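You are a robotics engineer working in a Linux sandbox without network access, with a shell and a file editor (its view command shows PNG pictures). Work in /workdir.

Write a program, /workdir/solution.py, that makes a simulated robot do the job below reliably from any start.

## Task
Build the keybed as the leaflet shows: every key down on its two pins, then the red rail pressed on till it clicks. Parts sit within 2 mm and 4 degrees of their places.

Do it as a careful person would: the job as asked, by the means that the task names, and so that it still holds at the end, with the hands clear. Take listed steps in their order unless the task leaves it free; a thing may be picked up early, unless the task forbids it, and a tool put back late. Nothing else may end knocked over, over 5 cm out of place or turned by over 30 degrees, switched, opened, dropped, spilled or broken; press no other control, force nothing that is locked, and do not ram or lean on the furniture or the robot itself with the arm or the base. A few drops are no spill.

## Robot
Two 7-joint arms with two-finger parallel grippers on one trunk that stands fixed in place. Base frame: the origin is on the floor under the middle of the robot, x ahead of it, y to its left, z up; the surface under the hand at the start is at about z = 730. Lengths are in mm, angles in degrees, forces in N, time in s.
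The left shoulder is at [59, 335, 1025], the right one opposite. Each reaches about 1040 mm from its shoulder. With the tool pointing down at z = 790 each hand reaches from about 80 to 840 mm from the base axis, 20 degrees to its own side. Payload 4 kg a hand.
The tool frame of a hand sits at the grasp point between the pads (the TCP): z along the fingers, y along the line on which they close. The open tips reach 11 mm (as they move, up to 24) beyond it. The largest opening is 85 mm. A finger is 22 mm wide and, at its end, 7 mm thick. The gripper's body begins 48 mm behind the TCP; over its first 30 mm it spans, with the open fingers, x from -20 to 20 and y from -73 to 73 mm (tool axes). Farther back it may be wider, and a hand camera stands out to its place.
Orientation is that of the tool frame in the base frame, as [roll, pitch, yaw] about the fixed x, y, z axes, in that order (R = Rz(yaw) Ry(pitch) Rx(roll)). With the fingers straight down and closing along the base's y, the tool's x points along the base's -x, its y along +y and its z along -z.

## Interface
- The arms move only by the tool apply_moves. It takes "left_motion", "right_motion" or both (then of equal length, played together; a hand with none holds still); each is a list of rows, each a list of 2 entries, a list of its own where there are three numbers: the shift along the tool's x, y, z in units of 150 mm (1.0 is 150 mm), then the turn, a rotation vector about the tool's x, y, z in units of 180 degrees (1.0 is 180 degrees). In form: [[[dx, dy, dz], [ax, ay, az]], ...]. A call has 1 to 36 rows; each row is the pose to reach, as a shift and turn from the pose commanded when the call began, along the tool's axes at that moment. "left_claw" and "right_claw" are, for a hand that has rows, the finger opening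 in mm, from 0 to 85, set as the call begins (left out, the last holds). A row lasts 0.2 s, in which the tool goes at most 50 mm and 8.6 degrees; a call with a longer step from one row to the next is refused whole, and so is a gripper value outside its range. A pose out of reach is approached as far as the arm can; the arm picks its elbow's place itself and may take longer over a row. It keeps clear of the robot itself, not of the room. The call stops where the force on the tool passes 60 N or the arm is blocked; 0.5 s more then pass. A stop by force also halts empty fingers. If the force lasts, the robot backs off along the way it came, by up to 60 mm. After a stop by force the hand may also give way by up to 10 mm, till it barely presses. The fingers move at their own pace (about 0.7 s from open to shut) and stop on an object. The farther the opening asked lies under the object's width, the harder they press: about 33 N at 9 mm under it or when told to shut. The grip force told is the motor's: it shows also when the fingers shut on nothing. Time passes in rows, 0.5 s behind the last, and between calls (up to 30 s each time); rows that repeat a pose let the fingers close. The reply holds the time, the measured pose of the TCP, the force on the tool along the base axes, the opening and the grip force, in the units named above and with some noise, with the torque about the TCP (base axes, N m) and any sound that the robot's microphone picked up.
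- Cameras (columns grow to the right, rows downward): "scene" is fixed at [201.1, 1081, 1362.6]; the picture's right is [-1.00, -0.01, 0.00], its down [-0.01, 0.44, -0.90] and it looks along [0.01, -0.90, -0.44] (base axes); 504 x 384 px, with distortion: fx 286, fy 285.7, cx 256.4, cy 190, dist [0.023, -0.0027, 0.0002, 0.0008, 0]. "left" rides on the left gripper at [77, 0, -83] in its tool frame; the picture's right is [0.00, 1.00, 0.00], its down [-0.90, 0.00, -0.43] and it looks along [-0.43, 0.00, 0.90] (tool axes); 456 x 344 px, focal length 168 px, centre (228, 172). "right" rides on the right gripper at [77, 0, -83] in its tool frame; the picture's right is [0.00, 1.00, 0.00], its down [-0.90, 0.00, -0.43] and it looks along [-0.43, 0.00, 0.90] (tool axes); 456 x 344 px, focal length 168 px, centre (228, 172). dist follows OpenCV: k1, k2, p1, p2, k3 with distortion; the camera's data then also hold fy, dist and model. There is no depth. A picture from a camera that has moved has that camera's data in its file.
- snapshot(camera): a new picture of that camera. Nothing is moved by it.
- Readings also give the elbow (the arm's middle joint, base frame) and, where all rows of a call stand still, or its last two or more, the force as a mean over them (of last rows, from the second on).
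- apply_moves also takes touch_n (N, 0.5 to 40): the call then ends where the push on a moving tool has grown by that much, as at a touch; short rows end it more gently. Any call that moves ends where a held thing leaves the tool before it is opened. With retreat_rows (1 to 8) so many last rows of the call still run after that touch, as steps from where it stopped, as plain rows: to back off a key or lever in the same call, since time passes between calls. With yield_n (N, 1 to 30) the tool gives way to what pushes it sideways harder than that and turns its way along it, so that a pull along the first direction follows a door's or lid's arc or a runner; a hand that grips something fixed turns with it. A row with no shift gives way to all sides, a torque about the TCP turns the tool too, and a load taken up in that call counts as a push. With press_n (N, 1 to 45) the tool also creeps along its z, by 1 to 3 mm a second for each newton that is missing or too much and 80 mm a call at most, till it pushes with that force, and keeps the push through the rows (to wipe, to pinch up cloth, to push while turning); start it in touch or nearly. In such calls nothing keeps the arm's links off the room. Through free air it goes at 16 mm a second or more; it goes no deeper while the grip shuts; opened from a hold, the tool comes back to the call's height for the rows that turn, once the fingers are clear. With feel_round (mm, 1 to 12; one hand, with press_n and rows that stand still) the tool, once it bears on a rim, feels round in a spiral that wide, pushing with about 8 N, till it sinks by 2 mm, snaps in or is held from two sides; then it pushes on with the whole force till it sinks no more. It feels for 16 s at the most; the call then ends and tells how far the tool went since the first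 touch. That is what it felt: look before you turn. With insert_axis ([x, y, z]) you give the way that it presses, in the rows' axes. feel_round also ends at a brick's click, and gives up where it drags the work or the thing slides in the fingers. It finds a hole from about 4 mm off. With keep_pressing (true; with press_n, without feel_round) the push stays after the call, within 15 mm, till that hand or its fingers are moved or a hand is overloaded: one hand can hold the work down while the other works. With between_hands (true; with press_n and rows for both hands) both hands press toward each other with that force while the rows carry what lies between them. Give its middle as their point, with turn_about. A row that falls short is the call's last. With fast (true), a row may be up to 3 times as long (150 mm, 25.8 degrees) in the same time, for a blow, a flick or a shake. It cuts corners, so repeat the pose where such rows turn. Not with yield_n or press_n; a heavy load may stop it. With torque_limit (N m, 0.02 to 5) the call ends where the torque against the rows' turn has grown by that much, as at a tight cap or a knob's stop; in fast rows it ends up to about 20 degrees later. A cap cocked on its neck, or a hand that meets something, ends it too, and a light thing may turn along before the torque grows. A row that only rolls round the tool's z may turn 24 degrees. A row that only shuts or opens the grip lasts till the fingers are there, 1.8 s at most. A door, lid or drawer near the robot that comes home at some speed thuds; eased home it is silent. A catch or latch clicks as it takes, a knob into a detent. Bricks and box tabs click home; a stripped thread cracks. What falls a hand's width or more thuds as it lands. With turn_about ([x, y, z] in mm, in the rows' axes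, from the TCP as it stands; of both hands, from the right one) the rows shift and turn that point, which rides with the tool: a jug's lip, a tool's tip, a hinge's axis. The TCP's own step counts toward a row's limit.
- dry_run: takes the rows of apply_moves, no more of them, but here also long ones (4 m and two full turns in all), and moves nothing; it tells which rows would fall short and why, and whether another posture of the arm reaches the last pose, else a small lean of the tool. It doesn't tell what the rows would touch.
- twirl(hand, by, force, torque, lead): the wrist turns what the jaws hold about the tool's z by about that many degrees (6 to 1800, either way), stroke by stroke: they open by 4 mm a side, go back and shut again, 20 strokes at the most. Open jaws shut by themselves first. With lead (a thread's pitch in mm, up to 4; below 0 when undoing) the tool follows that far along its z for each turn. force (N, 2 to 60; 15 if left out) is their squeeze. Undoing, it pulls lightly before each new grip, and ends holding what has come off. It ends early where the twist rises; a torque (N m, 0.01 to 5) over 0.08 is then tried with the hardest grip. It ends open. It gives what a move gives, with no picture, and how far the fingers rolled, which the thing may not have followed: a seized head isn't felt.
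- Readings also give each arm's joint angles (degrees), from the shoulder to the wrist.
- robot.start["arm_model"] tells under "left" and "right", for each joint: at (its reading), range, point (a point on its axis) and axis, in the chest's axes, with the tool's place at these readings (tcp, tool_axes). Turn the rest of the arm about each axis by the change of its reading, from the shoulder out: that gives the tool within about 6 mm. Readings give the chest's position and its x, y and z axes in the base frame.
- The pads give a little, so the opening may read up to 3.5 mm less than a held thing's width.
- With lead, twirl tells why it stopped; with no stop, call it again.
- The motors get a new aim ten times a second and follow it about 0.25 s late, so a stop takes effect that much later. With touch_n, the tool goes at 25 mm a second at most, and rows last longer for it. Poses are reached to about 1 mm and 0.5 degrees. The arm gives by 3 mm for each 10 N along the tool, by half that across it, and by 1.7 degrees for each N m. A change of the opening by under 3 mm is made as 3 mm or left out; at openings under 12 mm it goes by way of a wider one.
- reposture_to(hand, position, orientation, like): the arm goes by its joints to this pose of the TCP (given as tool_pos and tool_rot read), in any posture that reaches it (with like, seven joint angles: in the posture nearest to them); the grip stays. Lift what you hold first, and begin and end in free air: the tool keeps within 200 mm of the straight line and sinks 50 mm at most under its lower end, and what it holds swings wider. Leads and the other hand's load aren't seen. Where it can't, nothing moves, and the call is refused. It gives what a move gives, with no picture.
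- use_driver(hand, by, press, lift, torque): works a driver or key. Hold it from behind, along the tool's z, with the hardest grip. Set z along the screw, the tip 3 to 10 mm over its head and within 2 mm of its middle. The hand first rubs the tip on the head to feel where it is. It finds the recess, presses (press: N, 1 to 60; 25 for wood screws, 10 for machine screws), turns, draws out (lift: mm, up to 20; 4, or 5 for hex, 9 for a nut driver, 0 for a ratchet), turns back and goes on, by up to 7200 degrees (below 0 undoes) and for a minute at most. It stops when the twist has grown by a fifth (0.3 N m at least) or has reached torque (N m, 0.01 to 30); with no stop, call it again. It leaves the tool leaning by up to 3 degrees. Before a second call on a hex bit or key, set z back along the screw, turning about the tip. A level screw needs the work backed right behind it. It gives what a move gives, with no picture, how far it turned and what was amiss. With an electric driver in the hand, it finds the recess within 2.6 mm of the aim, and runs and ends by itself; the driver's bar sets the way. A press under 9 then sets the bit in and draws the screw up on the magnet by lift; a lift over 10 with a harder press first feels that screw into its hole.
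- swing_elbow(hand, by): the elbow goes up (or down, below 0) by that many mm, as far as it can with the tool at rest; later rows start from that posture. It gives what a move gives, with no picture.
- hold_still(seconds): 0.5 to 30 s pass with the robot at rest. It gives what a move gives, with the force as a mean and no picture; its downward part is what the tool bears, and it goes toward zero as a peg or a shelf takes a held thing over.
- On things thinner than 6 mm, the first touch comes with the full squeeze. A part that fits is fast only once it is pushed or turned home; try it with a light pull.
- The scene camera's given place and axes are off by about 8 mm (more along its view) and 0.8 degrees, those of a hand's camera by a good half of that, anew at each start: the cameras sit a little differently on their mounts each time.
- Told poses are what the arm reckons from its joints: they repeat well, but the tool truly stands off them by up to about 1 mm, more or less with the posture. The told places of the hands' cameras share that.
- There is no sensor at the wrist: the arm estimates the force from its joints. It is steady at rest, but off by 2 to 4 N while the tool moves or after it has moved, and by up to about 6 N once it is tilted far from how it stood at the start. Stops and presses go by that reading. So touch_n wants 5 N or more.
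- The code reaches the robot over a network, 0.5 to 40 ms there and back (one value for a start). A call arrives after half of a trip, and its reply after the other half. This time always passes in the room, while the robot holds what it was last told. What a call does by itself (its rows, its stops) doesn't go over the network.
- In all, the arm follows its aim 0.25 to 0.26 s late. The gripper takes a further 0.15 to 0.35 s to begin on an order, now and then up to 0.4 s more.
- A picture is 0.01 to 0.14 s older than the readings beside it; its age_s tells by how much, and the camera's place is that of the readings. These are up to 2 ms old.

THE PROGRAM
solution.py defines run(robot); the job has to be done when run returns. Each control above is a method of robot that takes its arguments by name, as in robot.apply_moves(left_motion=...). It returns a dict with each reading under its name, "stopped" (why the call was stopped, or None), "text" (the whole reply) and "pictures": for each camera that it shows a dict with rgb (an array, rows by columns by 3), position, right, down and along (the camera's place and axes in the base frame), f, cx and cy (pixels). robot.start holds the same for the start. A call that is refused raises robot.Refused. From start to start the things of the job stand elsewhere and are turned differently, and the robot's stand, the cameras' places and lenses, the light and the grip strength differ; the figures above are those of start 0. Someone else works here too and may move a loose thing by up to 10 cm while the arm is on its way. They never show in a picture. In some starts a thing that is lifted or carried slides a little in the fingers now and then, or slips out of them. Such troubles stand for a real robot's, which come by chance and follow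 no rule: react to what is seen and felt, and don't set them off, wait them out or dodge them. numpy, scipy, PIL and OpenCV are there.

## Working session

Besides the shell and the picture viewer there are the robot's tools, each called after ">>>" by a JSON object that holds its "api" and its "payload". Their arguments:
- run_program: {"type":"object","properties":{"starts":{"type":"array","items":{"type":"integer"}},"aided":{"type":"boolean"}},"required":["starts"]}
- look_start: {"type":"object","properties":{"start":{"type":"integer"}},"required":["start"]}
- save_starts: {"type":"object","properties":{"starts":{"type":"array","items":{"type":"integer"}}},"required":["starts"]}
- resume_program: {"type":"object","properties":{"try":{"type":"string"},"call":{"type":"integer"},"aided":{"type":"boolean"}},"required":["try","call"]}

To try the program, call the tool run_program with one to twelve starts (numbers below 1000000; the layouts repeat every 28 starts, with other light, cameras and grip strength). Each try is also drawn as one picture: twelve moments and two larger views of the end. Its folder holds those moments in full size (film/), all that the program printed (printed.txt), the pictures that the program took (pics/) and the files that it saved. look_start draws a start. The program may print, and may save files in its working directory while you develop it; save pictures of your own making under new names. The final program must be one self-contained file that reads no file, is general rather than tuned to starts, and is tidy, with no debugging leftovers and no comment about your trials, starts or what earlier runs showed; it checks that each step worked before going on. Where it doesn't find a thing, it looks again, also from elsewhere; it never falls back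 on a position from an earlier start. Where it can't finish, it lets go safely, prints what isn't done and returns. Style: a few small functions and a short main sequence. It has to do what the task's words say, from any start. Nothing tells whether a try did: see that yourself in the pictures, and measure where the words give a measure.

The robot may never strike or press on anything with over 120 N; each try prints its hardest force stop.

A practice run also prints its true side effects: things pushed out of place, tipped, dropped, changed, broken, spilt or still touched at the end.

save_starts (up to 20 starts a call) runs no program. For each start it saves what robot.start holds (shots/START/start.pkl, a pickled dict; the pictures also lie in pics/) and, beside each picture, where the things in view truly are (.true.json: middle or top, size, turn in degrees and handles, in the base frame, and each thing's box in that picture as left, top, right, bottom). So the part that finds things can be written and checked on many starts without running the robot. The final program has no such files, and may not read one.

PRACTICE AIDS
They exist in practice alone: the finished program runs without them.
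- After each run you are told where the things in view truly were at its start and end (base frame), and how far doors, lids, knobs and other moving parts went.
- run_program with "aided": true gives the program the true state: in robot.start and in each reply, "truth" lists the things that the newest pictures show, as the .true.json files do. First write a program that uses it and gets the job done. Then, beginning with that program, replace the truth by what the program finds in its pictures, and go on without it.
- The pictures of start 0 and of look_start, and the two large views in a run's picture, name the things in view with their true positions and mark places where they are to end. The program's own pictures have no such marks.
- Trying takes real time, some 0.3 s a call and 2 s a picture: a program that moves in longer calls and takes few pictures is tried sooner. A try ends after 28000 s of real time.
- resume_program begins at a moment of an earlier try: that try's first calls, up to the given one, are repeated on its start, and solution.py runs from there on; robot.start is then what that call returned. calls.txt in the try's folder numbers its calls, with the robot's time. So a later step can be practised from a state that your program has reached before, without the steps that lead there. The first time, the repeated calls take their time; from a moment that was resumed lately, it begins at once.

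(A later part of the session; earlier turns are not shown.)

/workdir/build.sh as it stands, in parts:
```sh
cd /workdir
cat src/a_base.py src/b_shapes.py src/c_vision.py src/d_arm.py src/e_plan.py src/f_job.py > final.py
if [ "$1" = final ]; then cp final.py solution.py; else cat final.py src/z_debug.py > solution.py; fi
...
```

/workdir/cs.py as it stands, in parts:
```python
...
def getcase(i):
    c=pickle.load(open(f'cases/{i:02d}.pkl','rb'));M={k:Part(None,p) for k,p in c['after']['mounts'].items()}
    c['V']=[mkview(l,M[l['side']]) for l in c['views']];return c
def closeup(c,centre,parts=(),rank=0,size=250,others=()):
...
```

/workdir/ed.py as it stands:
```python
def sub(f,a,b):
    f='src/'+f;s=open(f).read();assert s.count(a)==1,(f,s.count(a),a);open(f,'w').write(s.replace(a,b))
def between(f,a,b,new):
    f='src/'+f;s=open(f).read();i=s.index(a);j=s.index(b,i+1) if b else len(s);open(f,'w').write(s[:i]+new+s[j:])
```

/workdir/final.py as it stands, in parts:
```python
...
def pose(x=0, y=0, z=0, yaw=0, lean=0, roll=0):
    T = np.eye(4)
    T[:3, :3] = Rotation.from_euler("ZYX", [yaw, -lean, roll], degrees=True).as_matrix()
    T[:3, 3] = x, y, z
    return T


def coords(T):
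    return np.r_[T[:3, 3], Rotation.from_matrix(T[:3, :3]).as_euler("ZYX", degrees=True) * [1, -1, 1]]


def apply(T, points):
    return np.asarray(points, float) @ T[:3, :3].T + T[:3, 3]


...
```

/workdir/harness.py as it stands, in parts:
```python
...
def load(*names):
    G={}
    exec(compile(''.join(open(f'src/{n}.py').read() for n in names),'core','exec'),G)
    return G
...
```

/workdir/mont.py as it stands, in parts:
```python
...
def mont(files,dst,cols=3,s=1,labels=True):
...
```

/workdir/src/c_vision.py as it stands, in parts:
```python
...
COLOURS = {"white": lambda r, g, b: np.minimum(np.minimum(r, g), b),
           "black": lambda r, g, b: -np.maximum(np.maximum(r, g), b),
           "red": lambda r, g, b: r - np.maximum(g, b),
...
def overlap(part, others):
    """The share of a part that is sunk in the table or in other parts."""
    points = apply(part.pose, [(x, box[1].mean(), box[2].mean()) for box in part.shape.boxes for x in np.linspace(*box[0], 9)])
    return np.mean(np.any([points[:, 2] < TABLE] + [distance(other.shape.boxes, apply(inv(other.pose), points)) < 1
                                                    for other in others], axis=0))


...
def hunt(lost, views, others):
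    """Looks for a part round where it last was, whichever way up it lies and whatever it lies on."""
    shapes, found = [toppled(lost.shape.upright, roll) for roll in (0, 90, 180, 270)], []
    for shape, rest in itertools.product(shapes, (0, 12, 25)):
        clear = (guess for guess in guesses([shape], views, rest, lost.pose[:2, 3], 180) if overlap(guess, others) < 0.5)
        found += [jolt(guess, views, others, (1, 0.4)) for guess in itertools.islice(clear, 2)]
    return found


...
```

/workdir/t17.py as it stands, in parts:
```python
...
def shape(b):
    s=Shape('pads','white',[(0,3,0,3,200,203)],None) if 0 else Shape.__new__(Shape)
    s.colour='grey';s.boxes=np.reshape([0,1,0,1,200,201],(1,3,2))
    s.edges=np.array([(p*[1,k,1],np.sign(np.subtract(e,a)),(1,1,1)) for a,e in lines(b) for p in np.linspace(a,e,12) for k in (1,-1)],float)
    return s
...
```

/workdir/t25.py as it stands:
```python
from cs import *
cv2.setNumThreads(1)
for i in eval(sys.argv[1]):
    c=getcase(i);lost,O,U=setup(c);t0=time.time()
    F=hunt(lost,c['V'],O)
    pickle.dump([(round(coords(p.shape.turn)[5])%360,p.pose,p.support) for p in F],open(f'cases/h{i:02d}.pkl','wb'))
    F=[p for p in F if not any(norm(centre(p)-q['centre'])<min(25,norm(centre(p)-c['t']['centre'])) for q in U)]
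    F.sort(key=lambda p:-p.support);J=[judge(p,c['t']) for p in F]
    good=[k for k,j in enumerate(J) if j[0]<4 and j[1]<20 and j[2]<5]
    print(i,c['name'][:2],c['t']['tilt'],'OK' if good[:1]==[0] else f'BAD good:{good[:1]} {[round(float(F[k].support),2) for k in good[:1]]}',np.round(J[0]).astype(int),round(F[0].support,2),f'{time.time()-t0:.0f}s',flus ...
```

View /workdir/v/a.png

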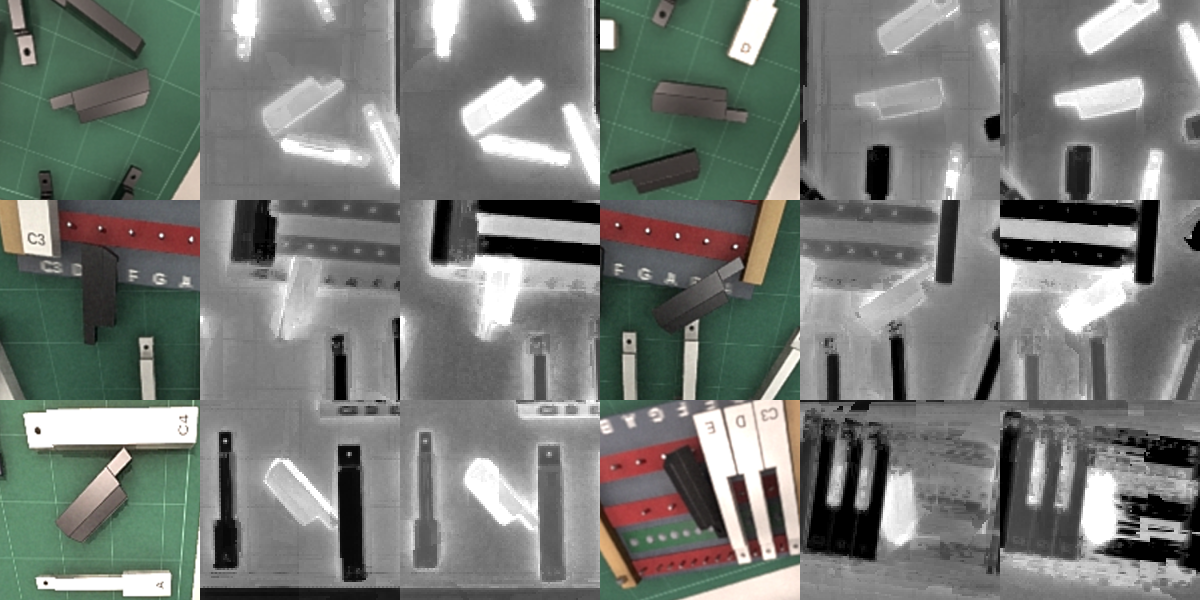

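```bash
cd /workdir; python - <<'E'
from ed import *
sub('c_vision.py','''"black": lambda r, g, b: -np.maximum(np.maximum(r, g), b),''','''"black": lambda r, g, b: 1.5 * np.minimum(np.minimum(r, g), b) - 2.5 * np.maximum(np.maximum(r, g), b),''')
sub('c_vision.py','''lost.pose[:2, 3], 180) if overlap(guess, others) < 0.5)''','''lost.pose[:2, 3], 110 + shape.radius)
                 if overlap(guess, others) < 0.5)''')
sub('c_vision.py','itertools.islice(clear, 2)]','itertools.islice(clear, 3)]')
E
cat > rh.sh <<'E'
export OMP_NUM_THREADS=1 OPENBLAS_NUM_THREADS=1; python t25.py "$1[::2]" > a0.txt 2>&1 & python t25.py "$1[1::2]" > a1.txt 2>&1; wait; sort -n a0.txt a1.txt | paste - - 
E
sh rh.sh "[0,1,2,4,8,10,11,12,16,17,18,19,26,28,30,31,33,35,36,37,41,42,43,44,48,49]"
```

```text
0 bl 0 OK [1 0 0] 0.43 17s	1 bl 90 OK [0 0 1] 0.56 17s
2 bl 0 OK [0 0 0] 0.53 17s	4 bl 90 OK [0 1 0] 0.53 17s
8 bl 0 OK [2 1 1] 0.38 16s	10 bl 24 OK [1 1 2] 0.41 17s
11 bl 90 OK [1 2 1] 0.44 17s	12 bl 90 OK [0 3 1] 0.42 17s
16 bl 0 OK [1 0 1] 0.47 17s	17 bl 91 OK [1 1 1] 0.49 17s
18 bl 90 OK [1 1 0] 0.46 17s	19 bl 86 OK [1 0 0] 0.43 17s
26 bl 0 OK [1 2 1] 0.58 16s	28 bl 90 OK [1 1 1] 0.48 16s
30 bl 90 BAD good:[] [] [11 67 18] 0.33 17s	31 bl 90 OK [1 1 1] 0.5 17s
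33 bl 66 OK [0 1 1] 0.45 17s	35 bl 0 OK [1 1 0] 0.39 16s
36 bl 0 OK [1 1 0] 0.38 17s	37 bl 0 OK [1 1 1] 0.4 17s
41 bl 0 OK [1 1 1] 0.36 16s	42 bl 90 OK [2 1 1] 0.49 16s
43 bl 0 OK [2 1 1] 0.45 17s	44 bl 90 OK [1 0 0] 0.41 16s
48 bl 0 OK [0 1 0] 0.51 16s	49 bl 0 OK [1 1 1] 0.33 17s
```

```bash
cd /workdir; cat > t27.py <<'E'
from cs import *
ims=[]
for i,rs in ((40,(0,1,2,3)),(32,(0,1))):
    c=getcase(i);F=pickle.load(open(f'cases/h{i:02d}.pkl','rb'));r,T,s=max(F,key=lambda f:f[2]);print(r,coords(T).round(),s)
    for k in rs: ims.append(closeup(c,apply(T,[70,-9*(r==90)+9*(r==270),12]),rank=k,size=330))
mont(ims,'v/a.png',3)
E
python t27.py
```

```text
90 [626. 113. 739.  51.   5.  -1.] 0.4101169565329301
0 [ 681. -231.  730.   40.    0.   -0.] 0.6987397996020517
```

View /workdir/v/a.png

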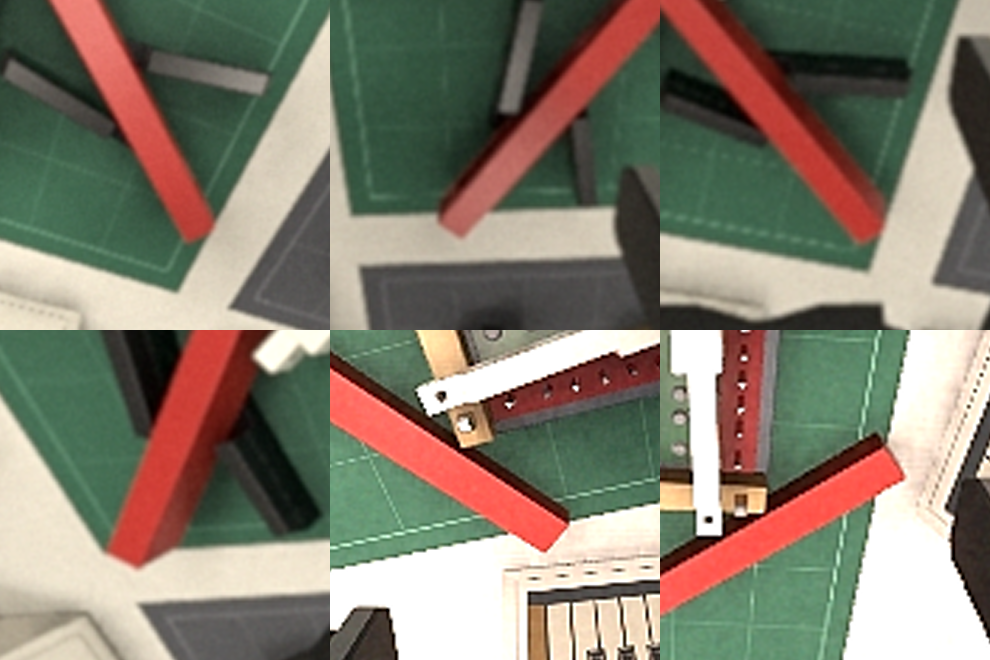

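```bash
cd /workdir && ls && wc -l src/* && cat build.sh && cat src/a_base.py src/b_shapes.py
```

```text
a.txt
a0.txt
a1.txt
build.sh
cases
cases.py
cs.py
dbg.py
ed.py
final.py
fitframe.py
fitkeys.py
framefit.pkl
geo.py
harness.py
keyfit.pkl
lay.py
lib0.py
mont.py
old
ortho.py
pads.pkl
pics
rect.py
rect2.py
rh.sh
runs
shots
solution.py
src
start0
stats.py
summ.py
t1.py
t10.py
t11.py
t12.py
t13.py
t14.py
t15.py
t16.py
t17.py
t18.py
t19.py
t2.py
t20.py
t21.py
t22.py
t23.py
t24.py
t25.py
t26.py
t27.py
t3.py
t4.py
t5.py
t6.py
t7.py
t8.py
t9.py
up.py
v
   40 src/a_base.py
  138 src/b_shapes.py
  299 src/c_vision.py
   39 src/collect.py
  123 src/d_arm.py
  150 src/e_plan.py
  235 src/f_job.py
    1 src/stub.py
   44 src/y_drop.py
  121 src/z_debug.py
 1190 total
cd /workdir
cat src/a_base.py src/b_shapes.py src/c_vision.py src/d_arm.py src/e_plan.py src/f_job.py > final.py
if [ "$1" = final ]; then cp final.py solution.py; else cat final.py src/z_debug.py > solution.py; fi
python -c "import ast;ast.parse(open('solution.py').read())"
import functools
import itertools

import cv2
import numpy as np
from numpy.linalg import inv, norm
from scipy.optimize import linear_sum_assignment
from scipy.spatial import cKDTree
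from scipy.spatial.transform import Rotation

TABLE = 730.0
FINGER = 24.1
TOOL = np.diag([-1.0, 1, -1, 1])


def pose(x=0, y=0, z=0, yaw=0, lean=0, roll=0):
    T = np.eye(4)
    T[:3, :3] = Rotation.from_euler("ZYX", [yaw, -lean, roll], degrees=True).as_matrix()
    T[:3, 3] = x, y, z
    return T


def coords(T):
    return np.r_[T[:3, 3], Rotation.from_matrix(T[:3, :3]).as_euler("ZYX", degrees=True) * [1, -1, 1]]


def apply(T, points):
    return np.asarray(points, float) @ T[:3, :3].T + T[:3, 3]


def raised(T, by):
    return pose(z=by) @ T


def level(T):
    return pose(*T[:2, 3], TABLE, coords(T)[3])


def wrap(angle):
    return (angle + 180) % 360 - 180


# ---------------------------------------------------------------- shapes
# A shape is a list of boxes (x0, x1, y0, y1, z0, z1) in mm: x from front to back, y to the left, z up.

def both_sides(*boxes):
    return [side for x0, x1, y0, y1, z0, z1 in boxes
            for side in ((x0, x1, y0, y1, z0, z1), (x0, x1, -y1, -y0, z0, z1))]


def white_key(offset, width):
    y0, y1 = offset - width / 2, offset + width / 2
    return [(-20, 47.5, y0, y1, 0, 17), (-67.5, -20, -11.15, 11.15, 0, 17), (47.5, 67.5, y0, y1, 0, 10)]


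def gripper(opening):
    pad, tip = opening / 2, -24 + 13 * (opening / 85) ** 2.5
    return np.reshape(both_sides((-12, 12, pad - 0.5, pad + 11, tip - 2, tip + 42), (-20, 20, 0, 80, 50, 100),
                                 (-20, 20, pad + 1, pad + 36, tip + 34, 90)), (-1, 3, 2))


def fingertips(hand):
    """The height of the nearly shut fingers' lowest corner."""
    return apply(hand, [(-11, 0, -FINGER), (11, 0, -FINGER)])[:, 2].min()


def grips(places, height):
    """Hand poses in a part's axes, with the fingertips at these places and down to this height."""
    return np.array([pose(x, y, height + 11 * np.sin(np.radians(abs(lean))), yaw, lean) @ pose(z=FINGER)
                     for x, y in places for yaw in (0, 180) for lean in range(-30, 31, 5)])


def outer_edges(boxes, spacing):
    """Points along a shape's outer edges: the point, the edge's direction and the way into the shape."""
    found = []
    for box, axis, inward in itertools.product(boxes, range(3), itertools.product((1, -1), repeat=2)):
        along, inward = np.eye(3)[axis], np.insert(inward, axis, 0)
        middle = box.mean(1) - inward * np.ptp(box, axis=1) / 2
        count = int((np.ptp(box[axis]) - 2) / spacing)
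        line = middle + np.outer(np.arange(count) - (count - 1) / 2, spacing * along)
        filled = sum(distance(boxes, line + np.insert(nudge, axis, 0)) < 0
                     for nudge in itertools.product((-0.05, 0.05), repeat=2))
        found += [(point, along, inward) for point in line[filled == 1]]
    return np.array(found)


def distance(boxes, points):
    """From each point to the nearest box; below zero inside one."""
    out = np.maximum(boxes[..., 0] - points[:, None], points[:, None] - boxes[..., 1])
    return (norm(np.maximum(out, 0), axis=2) + np.minimum(out.max(2), 0)).min(1)


def hidden(boxes, points, eye):
    """Which of the points have a box between them and the eye."""
    ray = eye - points + 1e-9
    t0, t1 = ((boxes[..., i] + inset - points[:, None]) / ray[:, None] for i, inset in enumerate((0.03, -0.03)))
    enter, leave = np.minimum(t0, t1).max(2), np.maximum(t0, t1).min(2)
    return ((leave > enter) & (leave > 0) & (enter < 1)).any(1)


class Shape:
    """The first box is the one that is gripped; the first `marks` boxes show the colour that is looked for.

    The part is let go at the height `release` over its seat."""

    def __init__(self, name, colour, boxes, grips, release=0.0, marks=3, spacing=2.0):
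        self.name, self.colour, self.grips, self.release = name, colour, grips, release
        self.upright, self.turn = self, pose()
        self.boxes = np.reshape(boxes, (-1, 3, 2)).astype(float)
        self.marks = self.boxes[:marks]
        self.edges = outer_edges(self.boxes, spacing)
        self.edges = self.edges[self.edges[:, 0, 2] > {"white": 9, "tan": 9}.get(colour, 0)]
        if colour == "white":
            self.edges = self.edges[self.edges[:, 2, 2] < 0]
        grid = np.mgrid[-114:115:3, -114:115:3, 5:6].reshape(3, -1).T
        self.footprint = np.vstack([grid[distance(self.boxes, grid) < 0], self.edges[:, 0]])
        self.radius, self.top = norm(self.footprint[:, :2], axis=1).max(), self.boxes[0, 2, 1]
        self.width = np.ptp(self.boxes[0, 1])


TAILS = {"C3": (4.7, 12.9), "D": (0, 12.9), "E": (-4.7, 12.9), "F": (5.04, 12.23),
         "G": (1.68, 12.23), "A": (-1.68, 12.23), "B": (-5.04, 12.23), "C4": (0, 22.3)}
WHITES = [Shape(name + " key", "white", white_key(*tail),
                grips([(x, tail[0]) for x in (0, 14, 28)], 11.2 if name in ("F", "C4") else 7), release=6.5)
          for name, tail in TAILS.items()]
BLACK = Shape("black key", "black", [(-37.4, 22, -4.75, 4.75, 17, 28), (-43, 23, -5.95, 5.95, 0.7, 17),
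                                     (23, 43, -5.95, 5.95, 0.7, 10)], grips([(-5, 0), (-20, 0), (10, 0)], 18.2), release=2)
RAIL = Shape("rail", "red", [(-112, 112, -12, 12, 0.9, 18)], grips([(24, 0), (-75, 0)], 8), release=2)
FRAME = Shape("frame", "tan", both_sides((-64.5, 77.1, 95.3, 112, 7.5, 23.5), (60.5, 67.5, 100.5, 107.5, 23.5, 31.5))
              + [(x, x + 20, -95.3, 95.3, 7.5, 13) for x in (-50.75, -8.7, 51.25)] + [(-79, 79, -112, 112, 0, 7.5)],
              grips(itertools.product((-22, 30), (-103.65, 103.65)), 14.5), marks=2, spacing=3)
PADS = Shape("open fingers", "grey", both_sides((-10, 10, 45, 48, -5, 25)), None)
PADS.edges = np.array([(point * [1, side, 1], np.sign(np.subtract(end, start)), (1, 1, 1)) for start, end in (
    ((-8, 42.5, -10.2), (8, 42.5, -10.2)), ((10.4, 42.5, -6), (10.4, 42.5, 22)), ((-11, 44.07, -6), (-11, 44.07, 22)),
    ((-11, 49.36, 6), (-11, 49.36, 22)), ((-11, 45, 26.7), (-11, 48.5, 26.7)))
    for point in np.linspace(start, end, 12) for side in (1, -1)])
LEAFLET = ([(key, pose(3.2, 23.5 * (3.5 - i), 13)) for i, key in enumerate(WHITES)]
           + [(BLACK, pose(27.7, y, 13)) for y in (72.85, 44.65, 3.36, -23.5, -50.36)]
           + [(RAIL, pose(64, 0, 23.5, 90))])


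def moved_boxes(T, boxes):
    return np.sort(apply(T, boxes.transpose(0, 2, 1)), axis=1).transpose(0, 2, 1)


def carrying(frame, shape, seat):
    """The frame's shape with one more part on it."""
    return Shape(frame.name, frame.colour, np.vstack([frame.boxes, moved_boxes(seat, shape.boxes)]), frame.grips,
                 marks=2, spacing=3)


@functools.cache
def toppled(shape, roll):
    """A shape as it lies when it has rolled over by this angle."""
    if roll == 0:
        return shape
    turn = pose(roll=roll)
    turn[2, 3] = -moved_boxes(turn, shape.boxes)[:, 2].min()
    boxes, ends = moved_boxes(turn, shape.boxes), (shape.boxes[0, 0] + [11, -11]).clip(-30, 30)
    across = boxes[(boxes[:, 0, 0] < 0) & (boxes[:, 0, 1] > 0), 1]
    rolled = Shape(shape.name, shape.colour, boxes, grips([(x, (across.min() + across.max()) / 2) for x in ends], 3))
    rolled.upright, rolled.turn, rolled.width = shape, turn, np.ptp(across)
    return rolled


class Part:
    """support tells how well the last pictures bore out its pose; 0 when it was not seen since it was moved."""

    def __init__(self, shape, place):
        self.shape, self.pose, self.support = shape, place, 0

    @property
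    def on_table(self):
        return abs(self.pose[2, 3] - TABLE) < 2 and self.pose[2, 2] > 0.999

    @property
    def ready(self):
        return self.on_table and self.shape is self.shape.upright
```

```bash
cd /workdir && cat src/c_vision.py
```

```text
# ---------------------------------------------------------------- seeing

def twist(x):
    T = np.tile(np.eye(4), x.shape[:-1] + (1, 1))
    T[..., :3, :3], T[..., :3, 3] = Rotation.from_rotvec(x[..., 3:], degrees=True).as_matrix(), x[..., :3]
    return T


class View:
    """A picture from a hand's camera. The mount's pose is that of the hand in the camera's axes."""

    def __init__(self, picture, mount, hand, opening):
        self.picture, self.mount, self.hand, self.opening = picture, mount, hand, opening
        self.image = cv2.GaussianBlur(picture["rgb"].astype("f4"), (0, 0), 0.5)
        soft = cv2.GaussianBlur(self.image, (0, 0), 0.8)
        self.slope = np.stack(np.gradient(soft, axis=(1, 0)), axis=3) / (2 + 0.06 * soft.mean(2))[..., None, None]
        self.f, self.centre = picture["f"], np.array([picture["cx"], picture["cy"]]) - 0.5

    @property
    def camera(self):
        return self.hand @ inv(self.mount.pose)

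    def free(self):
        """1 in the pixels that the gripper does not cover."""
        (height, width), eye = self.image.shape[:2], inv(self.mount.pose)
        pixels = np.dstack(np.meshgrid(np.arange(0.5, width, 2), np.arange(0.5, height, 2))).reshape(-1, 2)
        rays = apply(eye, 300 * np.c_[(pixels - self.centre) / self.f, np.ones(len(pixels))])
        covered = hidden(gripper(self.opening), rays, eye[:3, 3]).reshape(height // 2, -1)
        return np.pad(cv2.resize(1 - covered.astype("f4"), (width, height))[3:-3, 3:-3], 3)

    def project(self, points):
        """Pixels of points in the camera's axes, and which of them show."""
        uv = points[..., :2] / np.maximum(points[..., 2:], 1) * self.f + self.centre
        return uv, (self.at(self.free, uv) > 0.9) & (points[..., 2] > 15)

    @staticmethod
    def at(image, uv):
        return image[(uv[..., 1] + 0.5).astype(int).clip(0, image.shape[0] - 1),
                     (uv[..., 0] + 0.5).astype(int).clip(0, image.shape[1] - 1)]

    def edges(self, uv, normal, reach, rise):
        """For each pixel, the offset along its normal to the likeliest edge, and a weight for that edge.

        With rise, only edges count where it gets brighter that way."""
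        steps = np.arange(-reach - 1.5, reach + 1.51, 0.5)
        beside = (normal[:, ::-1] * [1, -1])[:, None] * np.array([[-1], [0], [1]])
        grid = (uv[:, None] + normal[:, None] * steps[:, None])[:, :, None] + beside[:, None]
        profile = cv2.remap(self.image, grid.reshape(len(uv), -1, 2).astype("f4"), None, cv2.INTER_CUBIC,
                            borderMode=cv2.BORDER_REPLICATE).reshape(len(uv), -1, 3, 3).mean(2)
        change, steps = profile[:, 2:] - profile[:, :-2], steps[2:-2]
        slope = norm(change, axis=2) * (rise * change.sum(2) >= 0)
        before, at, after = slope[:, :-2], slope[:, 1:-1], slope[:, 2:]
        peak = at * (at >= before) * (at >= after)
        best = np.arange(len(uv)), (peak * np.exp(-0.85 * (steps / reach) ** 2)).argmax(1)
        finer = 0.25 * (before - after) / np.minimum(before - 2 * at + after, -1e-6)
        return steps[best[1]] + finer[best].clip(-0.25, 0.25), peak[best] / (peak[best] + 2 + 0.06 * profile.mean((1, 2)))


def outline(view, part, others):
    """The part's edge points that should stand out in a view: in its own axes, their directions, pixels and normals."""
    shape, to_camera = part.shape, inv(view.camera) @ part.pose
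    eye = inv(to_camera)[:3, 3]
    uv, shown = view.project(apply(to_camera, shape.edges[:, 0]))
    for other in [part] + [p for p in others if p is not part and norm((p.pose - part.pose)[:3, 3]) < 150]:
        there = inv(other.pose) @ part.pose
        shown[shown] = ~hidden(other.shape.boxes, apply(there, shape.edges[shown, 0]), apply(there, eye))
    uv, (points, along, inward) = uv[shown], shape.edges[shown].transpose(1, 0, 2)
    tangent, inside = (view.project(apply(to_camera, points + 0.1 * d))[0] - uv for d in (along, inward * [1, 1, 0]))
    tangent /= norm(tangent, axis=1, keepdims=True) + 1e-12
    normal = tangent[:, ::-1] * [-1, 1]
    normal[np.sum(normal * inside, axis=1) < 0] *= -1
    clear = slice(None)
    if shape.colour == "black":
        aside = np.cross(along, points - eye)
        aside *= 0.3 / (norm(aside, axis=1, keepdims=True) + 1e-9)
        clear = ~np.all([hidden(shape.boxes, 2 * (points + s * aside) - eye, eye) for s in (-1, 1)], axis=0)
    elif shape.colour != "white":
        across, lengthwise = (abs(d @ uv.T - np.sum(d * uv, axis=1, keepdims=True)) for d in (normal, tangent))
        clear = ~((across > 0.4) & (across < 2.5) & (lengthwise < 2)).any(1)
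    return points[clear], along[clear], uv[clear], normal[clear]


def sightings(part, views, others):
    for view in views:
        if norm((view.camera - part.pose)[:3, 3]) < 450:
            seen = outline(view, part, others)
            if len(seen[0]) > 15:
                yield view, *seen


def scan(part, views, others, moves):
    """Moves the part by that one of the moves which lays most of its outline on edges."""
    score = np.zeros(len(moves))
    for view, points, along, _, normal in sightings(part, views, others):
        use = (along[:, 0] == 0) | (np.arange(len(points)) % 2 == 0)
        to_camera = inv(view.camera) @ part.pose @ moves
        uv, shown = view.project(points[use] @ to_camera[:, :3, :3].transpose(0, 2, 1) + to_camera[:, None, :3, 3])
        change = np.einsum("mncd,nd->mnc", view.at(view.slope, uv), normal[use].astype("f4"))
        strength = norm(change, axis=2) * ((change.sum(2) > 0) | (part.shape.colour != "white"))
        score += np.where(shown, strength / (strength + 1.5), 0.2).sum(1)
    part.pose = part.pose @ moves[np.argmax((score + 1) * (1 - 0.002 * norm(moves[:, :3, 3], axis=1)))]


def support(part, views, others=()):
    """The share of the part's outline on which the pictures do show an edge; ends count as much as sides."""
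    hits, counts = np.zeros(2), np.array([6.0, 1.5]) * len(views)
    for view, _, along, uv, normal in sightings(part, views, others):
        offset, weight = view.edges(uv, normal, 2, part.shape.colour == "white")
        hits += np.bincount(along[:, 0] == 0, weight * np.exp(-(offset / 0.7) ** 2), 2)
        counts += np.bincount(along[:, 0] == 0, minlength=2)
    return np.mean(hits / counts)


LYING, MOUNTED = (30, 30, 0.05, 0.02, 0.02, 20), (0.01, 0.01, 0.01, 0.6, 0.6, 0.6)
STENCILS = [WHITES[i] for i in (0, 1, 2, 7)]
NEARBY = np.array([pose(x, y, 0, yaw) for x in np.arange(-20, 21, 2.5) for y in range(-8, 9, 2) for yaw in range(-12, 13, 3)])
IN_PLACE = pose()[None]


def fit(play, views, others, reaches=(2.5, 2, 1.5)):
    """Moves parts (and the cameras' mounts) till the outlines lie on the pictures' edges.

    play tells for each of them how far it may be off: mm along, then degrees about its x, y and z."""
    start = {part: part.pose for part in play}
    slot = {part: slice(6 * i, 6 * i + 6) for i, part in enumerate(play)}
    prior = np.concatenate(list(play.values())) ** -2.0
    x = np.zeros(len(prior))
    for reach in reaches:
        rows = [np.zeros((0, len(x) + 2))]
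        for part in (part for part in play if part.shape):
            for view, points, _, uv, normal in sightings(part, views, others):
                offset, weight = view.edges(uv, normal, reach, part.shape.colour == "white")
                to_camera = inv(view.camera) @ part.pose
                seen = apply(to_camera, points)
                pull = view.f / seen[:, 2:] * np.c_[normal, -np.sum(normal * seen[:, :2], axis=1) / seen[:, 2]]
                rows.append(np.c_[np.zeros((len(points), len(x))), offset, weight])
                for moved, axes in ((part, to_camera), (view.mount, view.mount.pose)):
                    if moved in play:
                        own = pull @ axes[:3, :3]
                        rows[-1][:, slot[moved]] = np.c_[own, np.radians(np.cross(apply(inv(axes), seen), own))]
        rows = np.vstack(rows)
        J, offset, weight, step = rows[:, :-2], rows[:, -2], rows[:, -1], np.zeros(len(x))
        for scale in np.linspace(reach / 2, reach / 5, 6):
            w = (weight / 0.5) ** 2 / (1 + ((offset - J @ step) / scale) ** 2) ** 1.5
            step = np.linalg.solve(J.T @ (J * w[:, None]) + np.diag(prior), J.T @ (w * offset) - prior * x)
        x += step
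        for part in play:
            part.pose = start[part] @ twist(x[slot[part]])


def find_pads(views):
    """Corrects the place of a hand's camera by where the open fingers show in its pictures."""
    mount, pads = views[0].mount, Part(PADS, pose())
    view = View({**views[0].picture, "rgb": np.median([view.picture["rgb"] for view in views], axis=0)}, mount, pose(), 85)
    view.free = np.ones(view.image.shape[:2])
    shifts = np.array([pose(*shift) for shift in itertools.product(np.arange(-18, 19, 1.5), repeat=3)])
    mount.pose = mount.pose @ refine(pads, [view], [], shifts, (9, 9, 9, 0.01, 0.01, 0.01)).pose


GRID = 2.0
MAP_X, MAP_Y = np.arange(260, 960, GRID), np.arange(-640, 640, GRID)
COLOURS = {"white": lambda r, g, b: np.minimum(np.minimum(r, g), b),
           "black": lambda r, g, b: 1.5 * np.minimum(np.minimum(r, g), b) - 2.5 * np.maximum(np.maximum(r, g), b),
           "red": lambda r, g, b: r - np.maximum(g, b),
           "green": lambda r, g, b: g - np.maximum(r, b),
           "tan": lambda r, g, b: np.minimum(r, g) - b}


def colour_map(views, colour, height):
    """From above, how much more than elsewhere most views show a colour at a height over the table."""
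    points = np.dstack(np.meshgrid(MAP_X, MAP_Y, TABLE + height, indexing="ij"))
    layers = []
    for view in views:
        seen = apply(inv(view.camera), points)
        uv, shown = view.project(seen)
        rgb = cv2.remap(view.image, uv.astype("f4"), None, cv2.INTER_LINEAR)
        shown &= norm(seen, axis=2) < 1.8 * (view.camera[2, 3] - TABLE)
        layers.append(np.where(shown, COLOURS[colour](*cv2.split(np.log(rgb + 12))), np.nan))
    count = np.isfinite(layers).sum(0)
    middle = np.take_along_axis(np.sort(layers, axis=0), (count[None] - (colour != "black")) // 2, 0)[0]
    return np.where(count > 1, middle - np.nanmedian(middle), np.nan)


def slopes(image):
    return np.dstack(np.gradient(cv2.GaussianBlur(image.astype("f4"), (0, 0), 0.8)))


def guesses(shapes, views, rest=0, around=(610, 0), within=640):
    """Parts of these shapes wherever their outline from above matches the colour map, the best first.

    rest is the height over the table at which they lie."""
    colour, rows, columns = shapes[0].colour, abs(MAP_X - around[0]) <= within, abs(MAP_Y - around[1]) <= within
    shown = colour_map(views, colour, rest + (8 if colour == "black" else shapes[0].top))[rows][:, columns].clip(-0.2)
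    field = slopes(shown)
    field = np.nan_to_num(np.dstack([field / (norm(field, axis=2, keepdims=True) + 0.03), (2 * shown).clip(0, 1)]))
    span = int(abs(shapes[0].marks[:, :2]).max() * 1.25 / GRID) + 3
    grid = np.mgrid[-span:span + 1, -span:span + 1].transpose(1, 2, 0) * GRID
    best, which = np.zeros(shown.shape, "f4"), np.zeros(shown.shape, int)
    tries = list(itertools.product(shapes, range(0, 360, 4)))
    for i, (shape, yaw) in enumerate(tries):
        points = grid.reshape(-1, 2) @ pose(yaw=yaw)[:2, :2]
        inside = np.clip(0.5 - distance(shape.marks[:, :2], points) / GRID, 0, 1).reshape(grid.shape[:2])
        rim = slopes(inside)
        stencil = np.dstack([rim / norm(rim, axis=2).sum(), inside / inside.sum()])
        dx, dy, filled = (cv2.filter2D(field[..., k], -1, stencil[..., k]) for k in range(3))
        match = (dx + dy) * filled
        which[match > best] = i
        best = np.maximum(best, match)
    peaks = np.argwhere((best == cv2.dilate(best, np.ones((7, 7)))) & (best > 0.05))
    for i, j in sorted(peaks, key=lambda peak: -best[tuple(peak)]):
        shape, yaw = tries[which[i, j]]
        yield Part(shape, pose(MAP_X[rows][i], MAP_Y[columns][j], TABLE + rest, yaw))


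def gap(part, other):
    if norm((part.pose - other.pose)[:2, 3]) > part.shape.radius + other.shape.radius + 30:
        return 30
    points = apply(inv(other.pose) @ part.pose, part.shape.footprint)
    return distance(other.shape.boxes[:, :2], points[:, :2]).min()


def apart(parts, count, taken=()):
    """The first parts that overlap neither each other nor the taken ones."""
    kept = []
    for part in parts:
        if len(kept) == count:
            break
        if all(gap(part, other) > -1 for other in [*taken, *kept]):
            kept.append(part)
    return kept


def refine(part, views, others, moves=NEARBY, play=LYING):
    scan(part, views, others, moves)
    fit({part: play}, views, others)
    part.support = support(part, views, others)
    return part


def search(wanted, views, others):
    """Finds parts of the wanted shapes, which are all of one colour."""
    kinds = list(dict.fromkeys(wanted))
    if not kinds:
        return []
    stencils = STENCILS if kinds[0] in WHITES else kinds
    clear = (guess for guess in guesses(stencils, views) if all(gap(guess, other) > -1 for other in others))
    clear = list(itertools.islice(clear, 3 if kinds[0].colour in ("tan", "red") else 25))
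    fitted = [refine(Part(guess.shape, guess.pose @ pose(yaw=yaw)), views, others) for yaw in (0, 180)
              for guess in clear]
    places = apart(sorted(fitted, key=lambda part: -part.support), len(wanted) + 1, others)
    table = [{kind: refine(Part(kind, place.pose), views, others, IN_PLACE) for kind in kinds} for place in places]
    scores = np.reshape([row[shape].support for row in table for shape in wanted], (-1, len(wanted)))
    found = [table[i][wanted[j]] for i, j in zip(*linear_sum_assignment(scores, maximize=True))]
    return [part for part in found if part.support > 0.2]


TUMBLED = (8, 8, 8, 15, 8, 8)
JOLTS = np.random.default_rng(0).normal(size=(700, 6)) * [5, 2.5, 6, 16, 8, 2.5]


def overlap(part, others):
    """The share of a part that is sunk in the table or in other parts."""
    points = apply(part.pose, [(x, box[1].mean(), box[2].mean()) for box in part.shape.boxes for x in np.linspace(*box[0], 9)])
    return np.mean(np.any([points[:, 2] < TABLE] + [distance(other.shape.boxes, apply(inv(other.pose), points)) < 1
                                                    for other in others], axis=0))


def jolt(part, views, others, shares):
    """Fits a part that may lie tilted and at any height."""
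    pivot = pose(0, 0, 0.7 * part.shape.top)
    for share in shares:
        scan(part, views, others, pivot @ twist(share * JOLTS) @ inv(pivot))
    fit({part: TUMBLED}, views, others)
    part.support = support(part, views, others) * (1 - overlap(part, others)) ** 2
    return part


def hunt(lost, views, others):
    """Looks for a part round where it last was, whichever way up it lies and whatever it lies on."""
    shapes, found = [toppled(lost.shape.upright, roll) for roll in (0, 90, 180, 270)], []
    for shape, rest in itertools.product(shapes, (0, 12, 25)):
        clear = (guess for guess in guesses([shape], views, rest, lost.pose[:2, 3], 110 + shape.radius)
                 if overlap(guess, others) < 0.5)
        found += [jolt(guess, views, others, (1, 0.4)) for guess in itertools.islice(clear, 3)]
    return found


def calibrate(views):
    """Finds how the cameras sit on the hands: by the open fingers, then by the empty frame and the bright parts."""
    mounts, found = dict.fromkeys((view.mount for view in views), MOUNTED), []
    for mount in mounts:
        find_pads([view for view in views if view.mount is mount])
    for wanted in ([FRAME], [RAIL], WHITES):
        found += search(wanted, views, found)
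        fit({**dict.fromkeys(found, LYING), **mounts}, views, found, (4, 3, 2, 2))
    fit({**dict.fromkeys(found, LYING), **mounts}, views, found)
```

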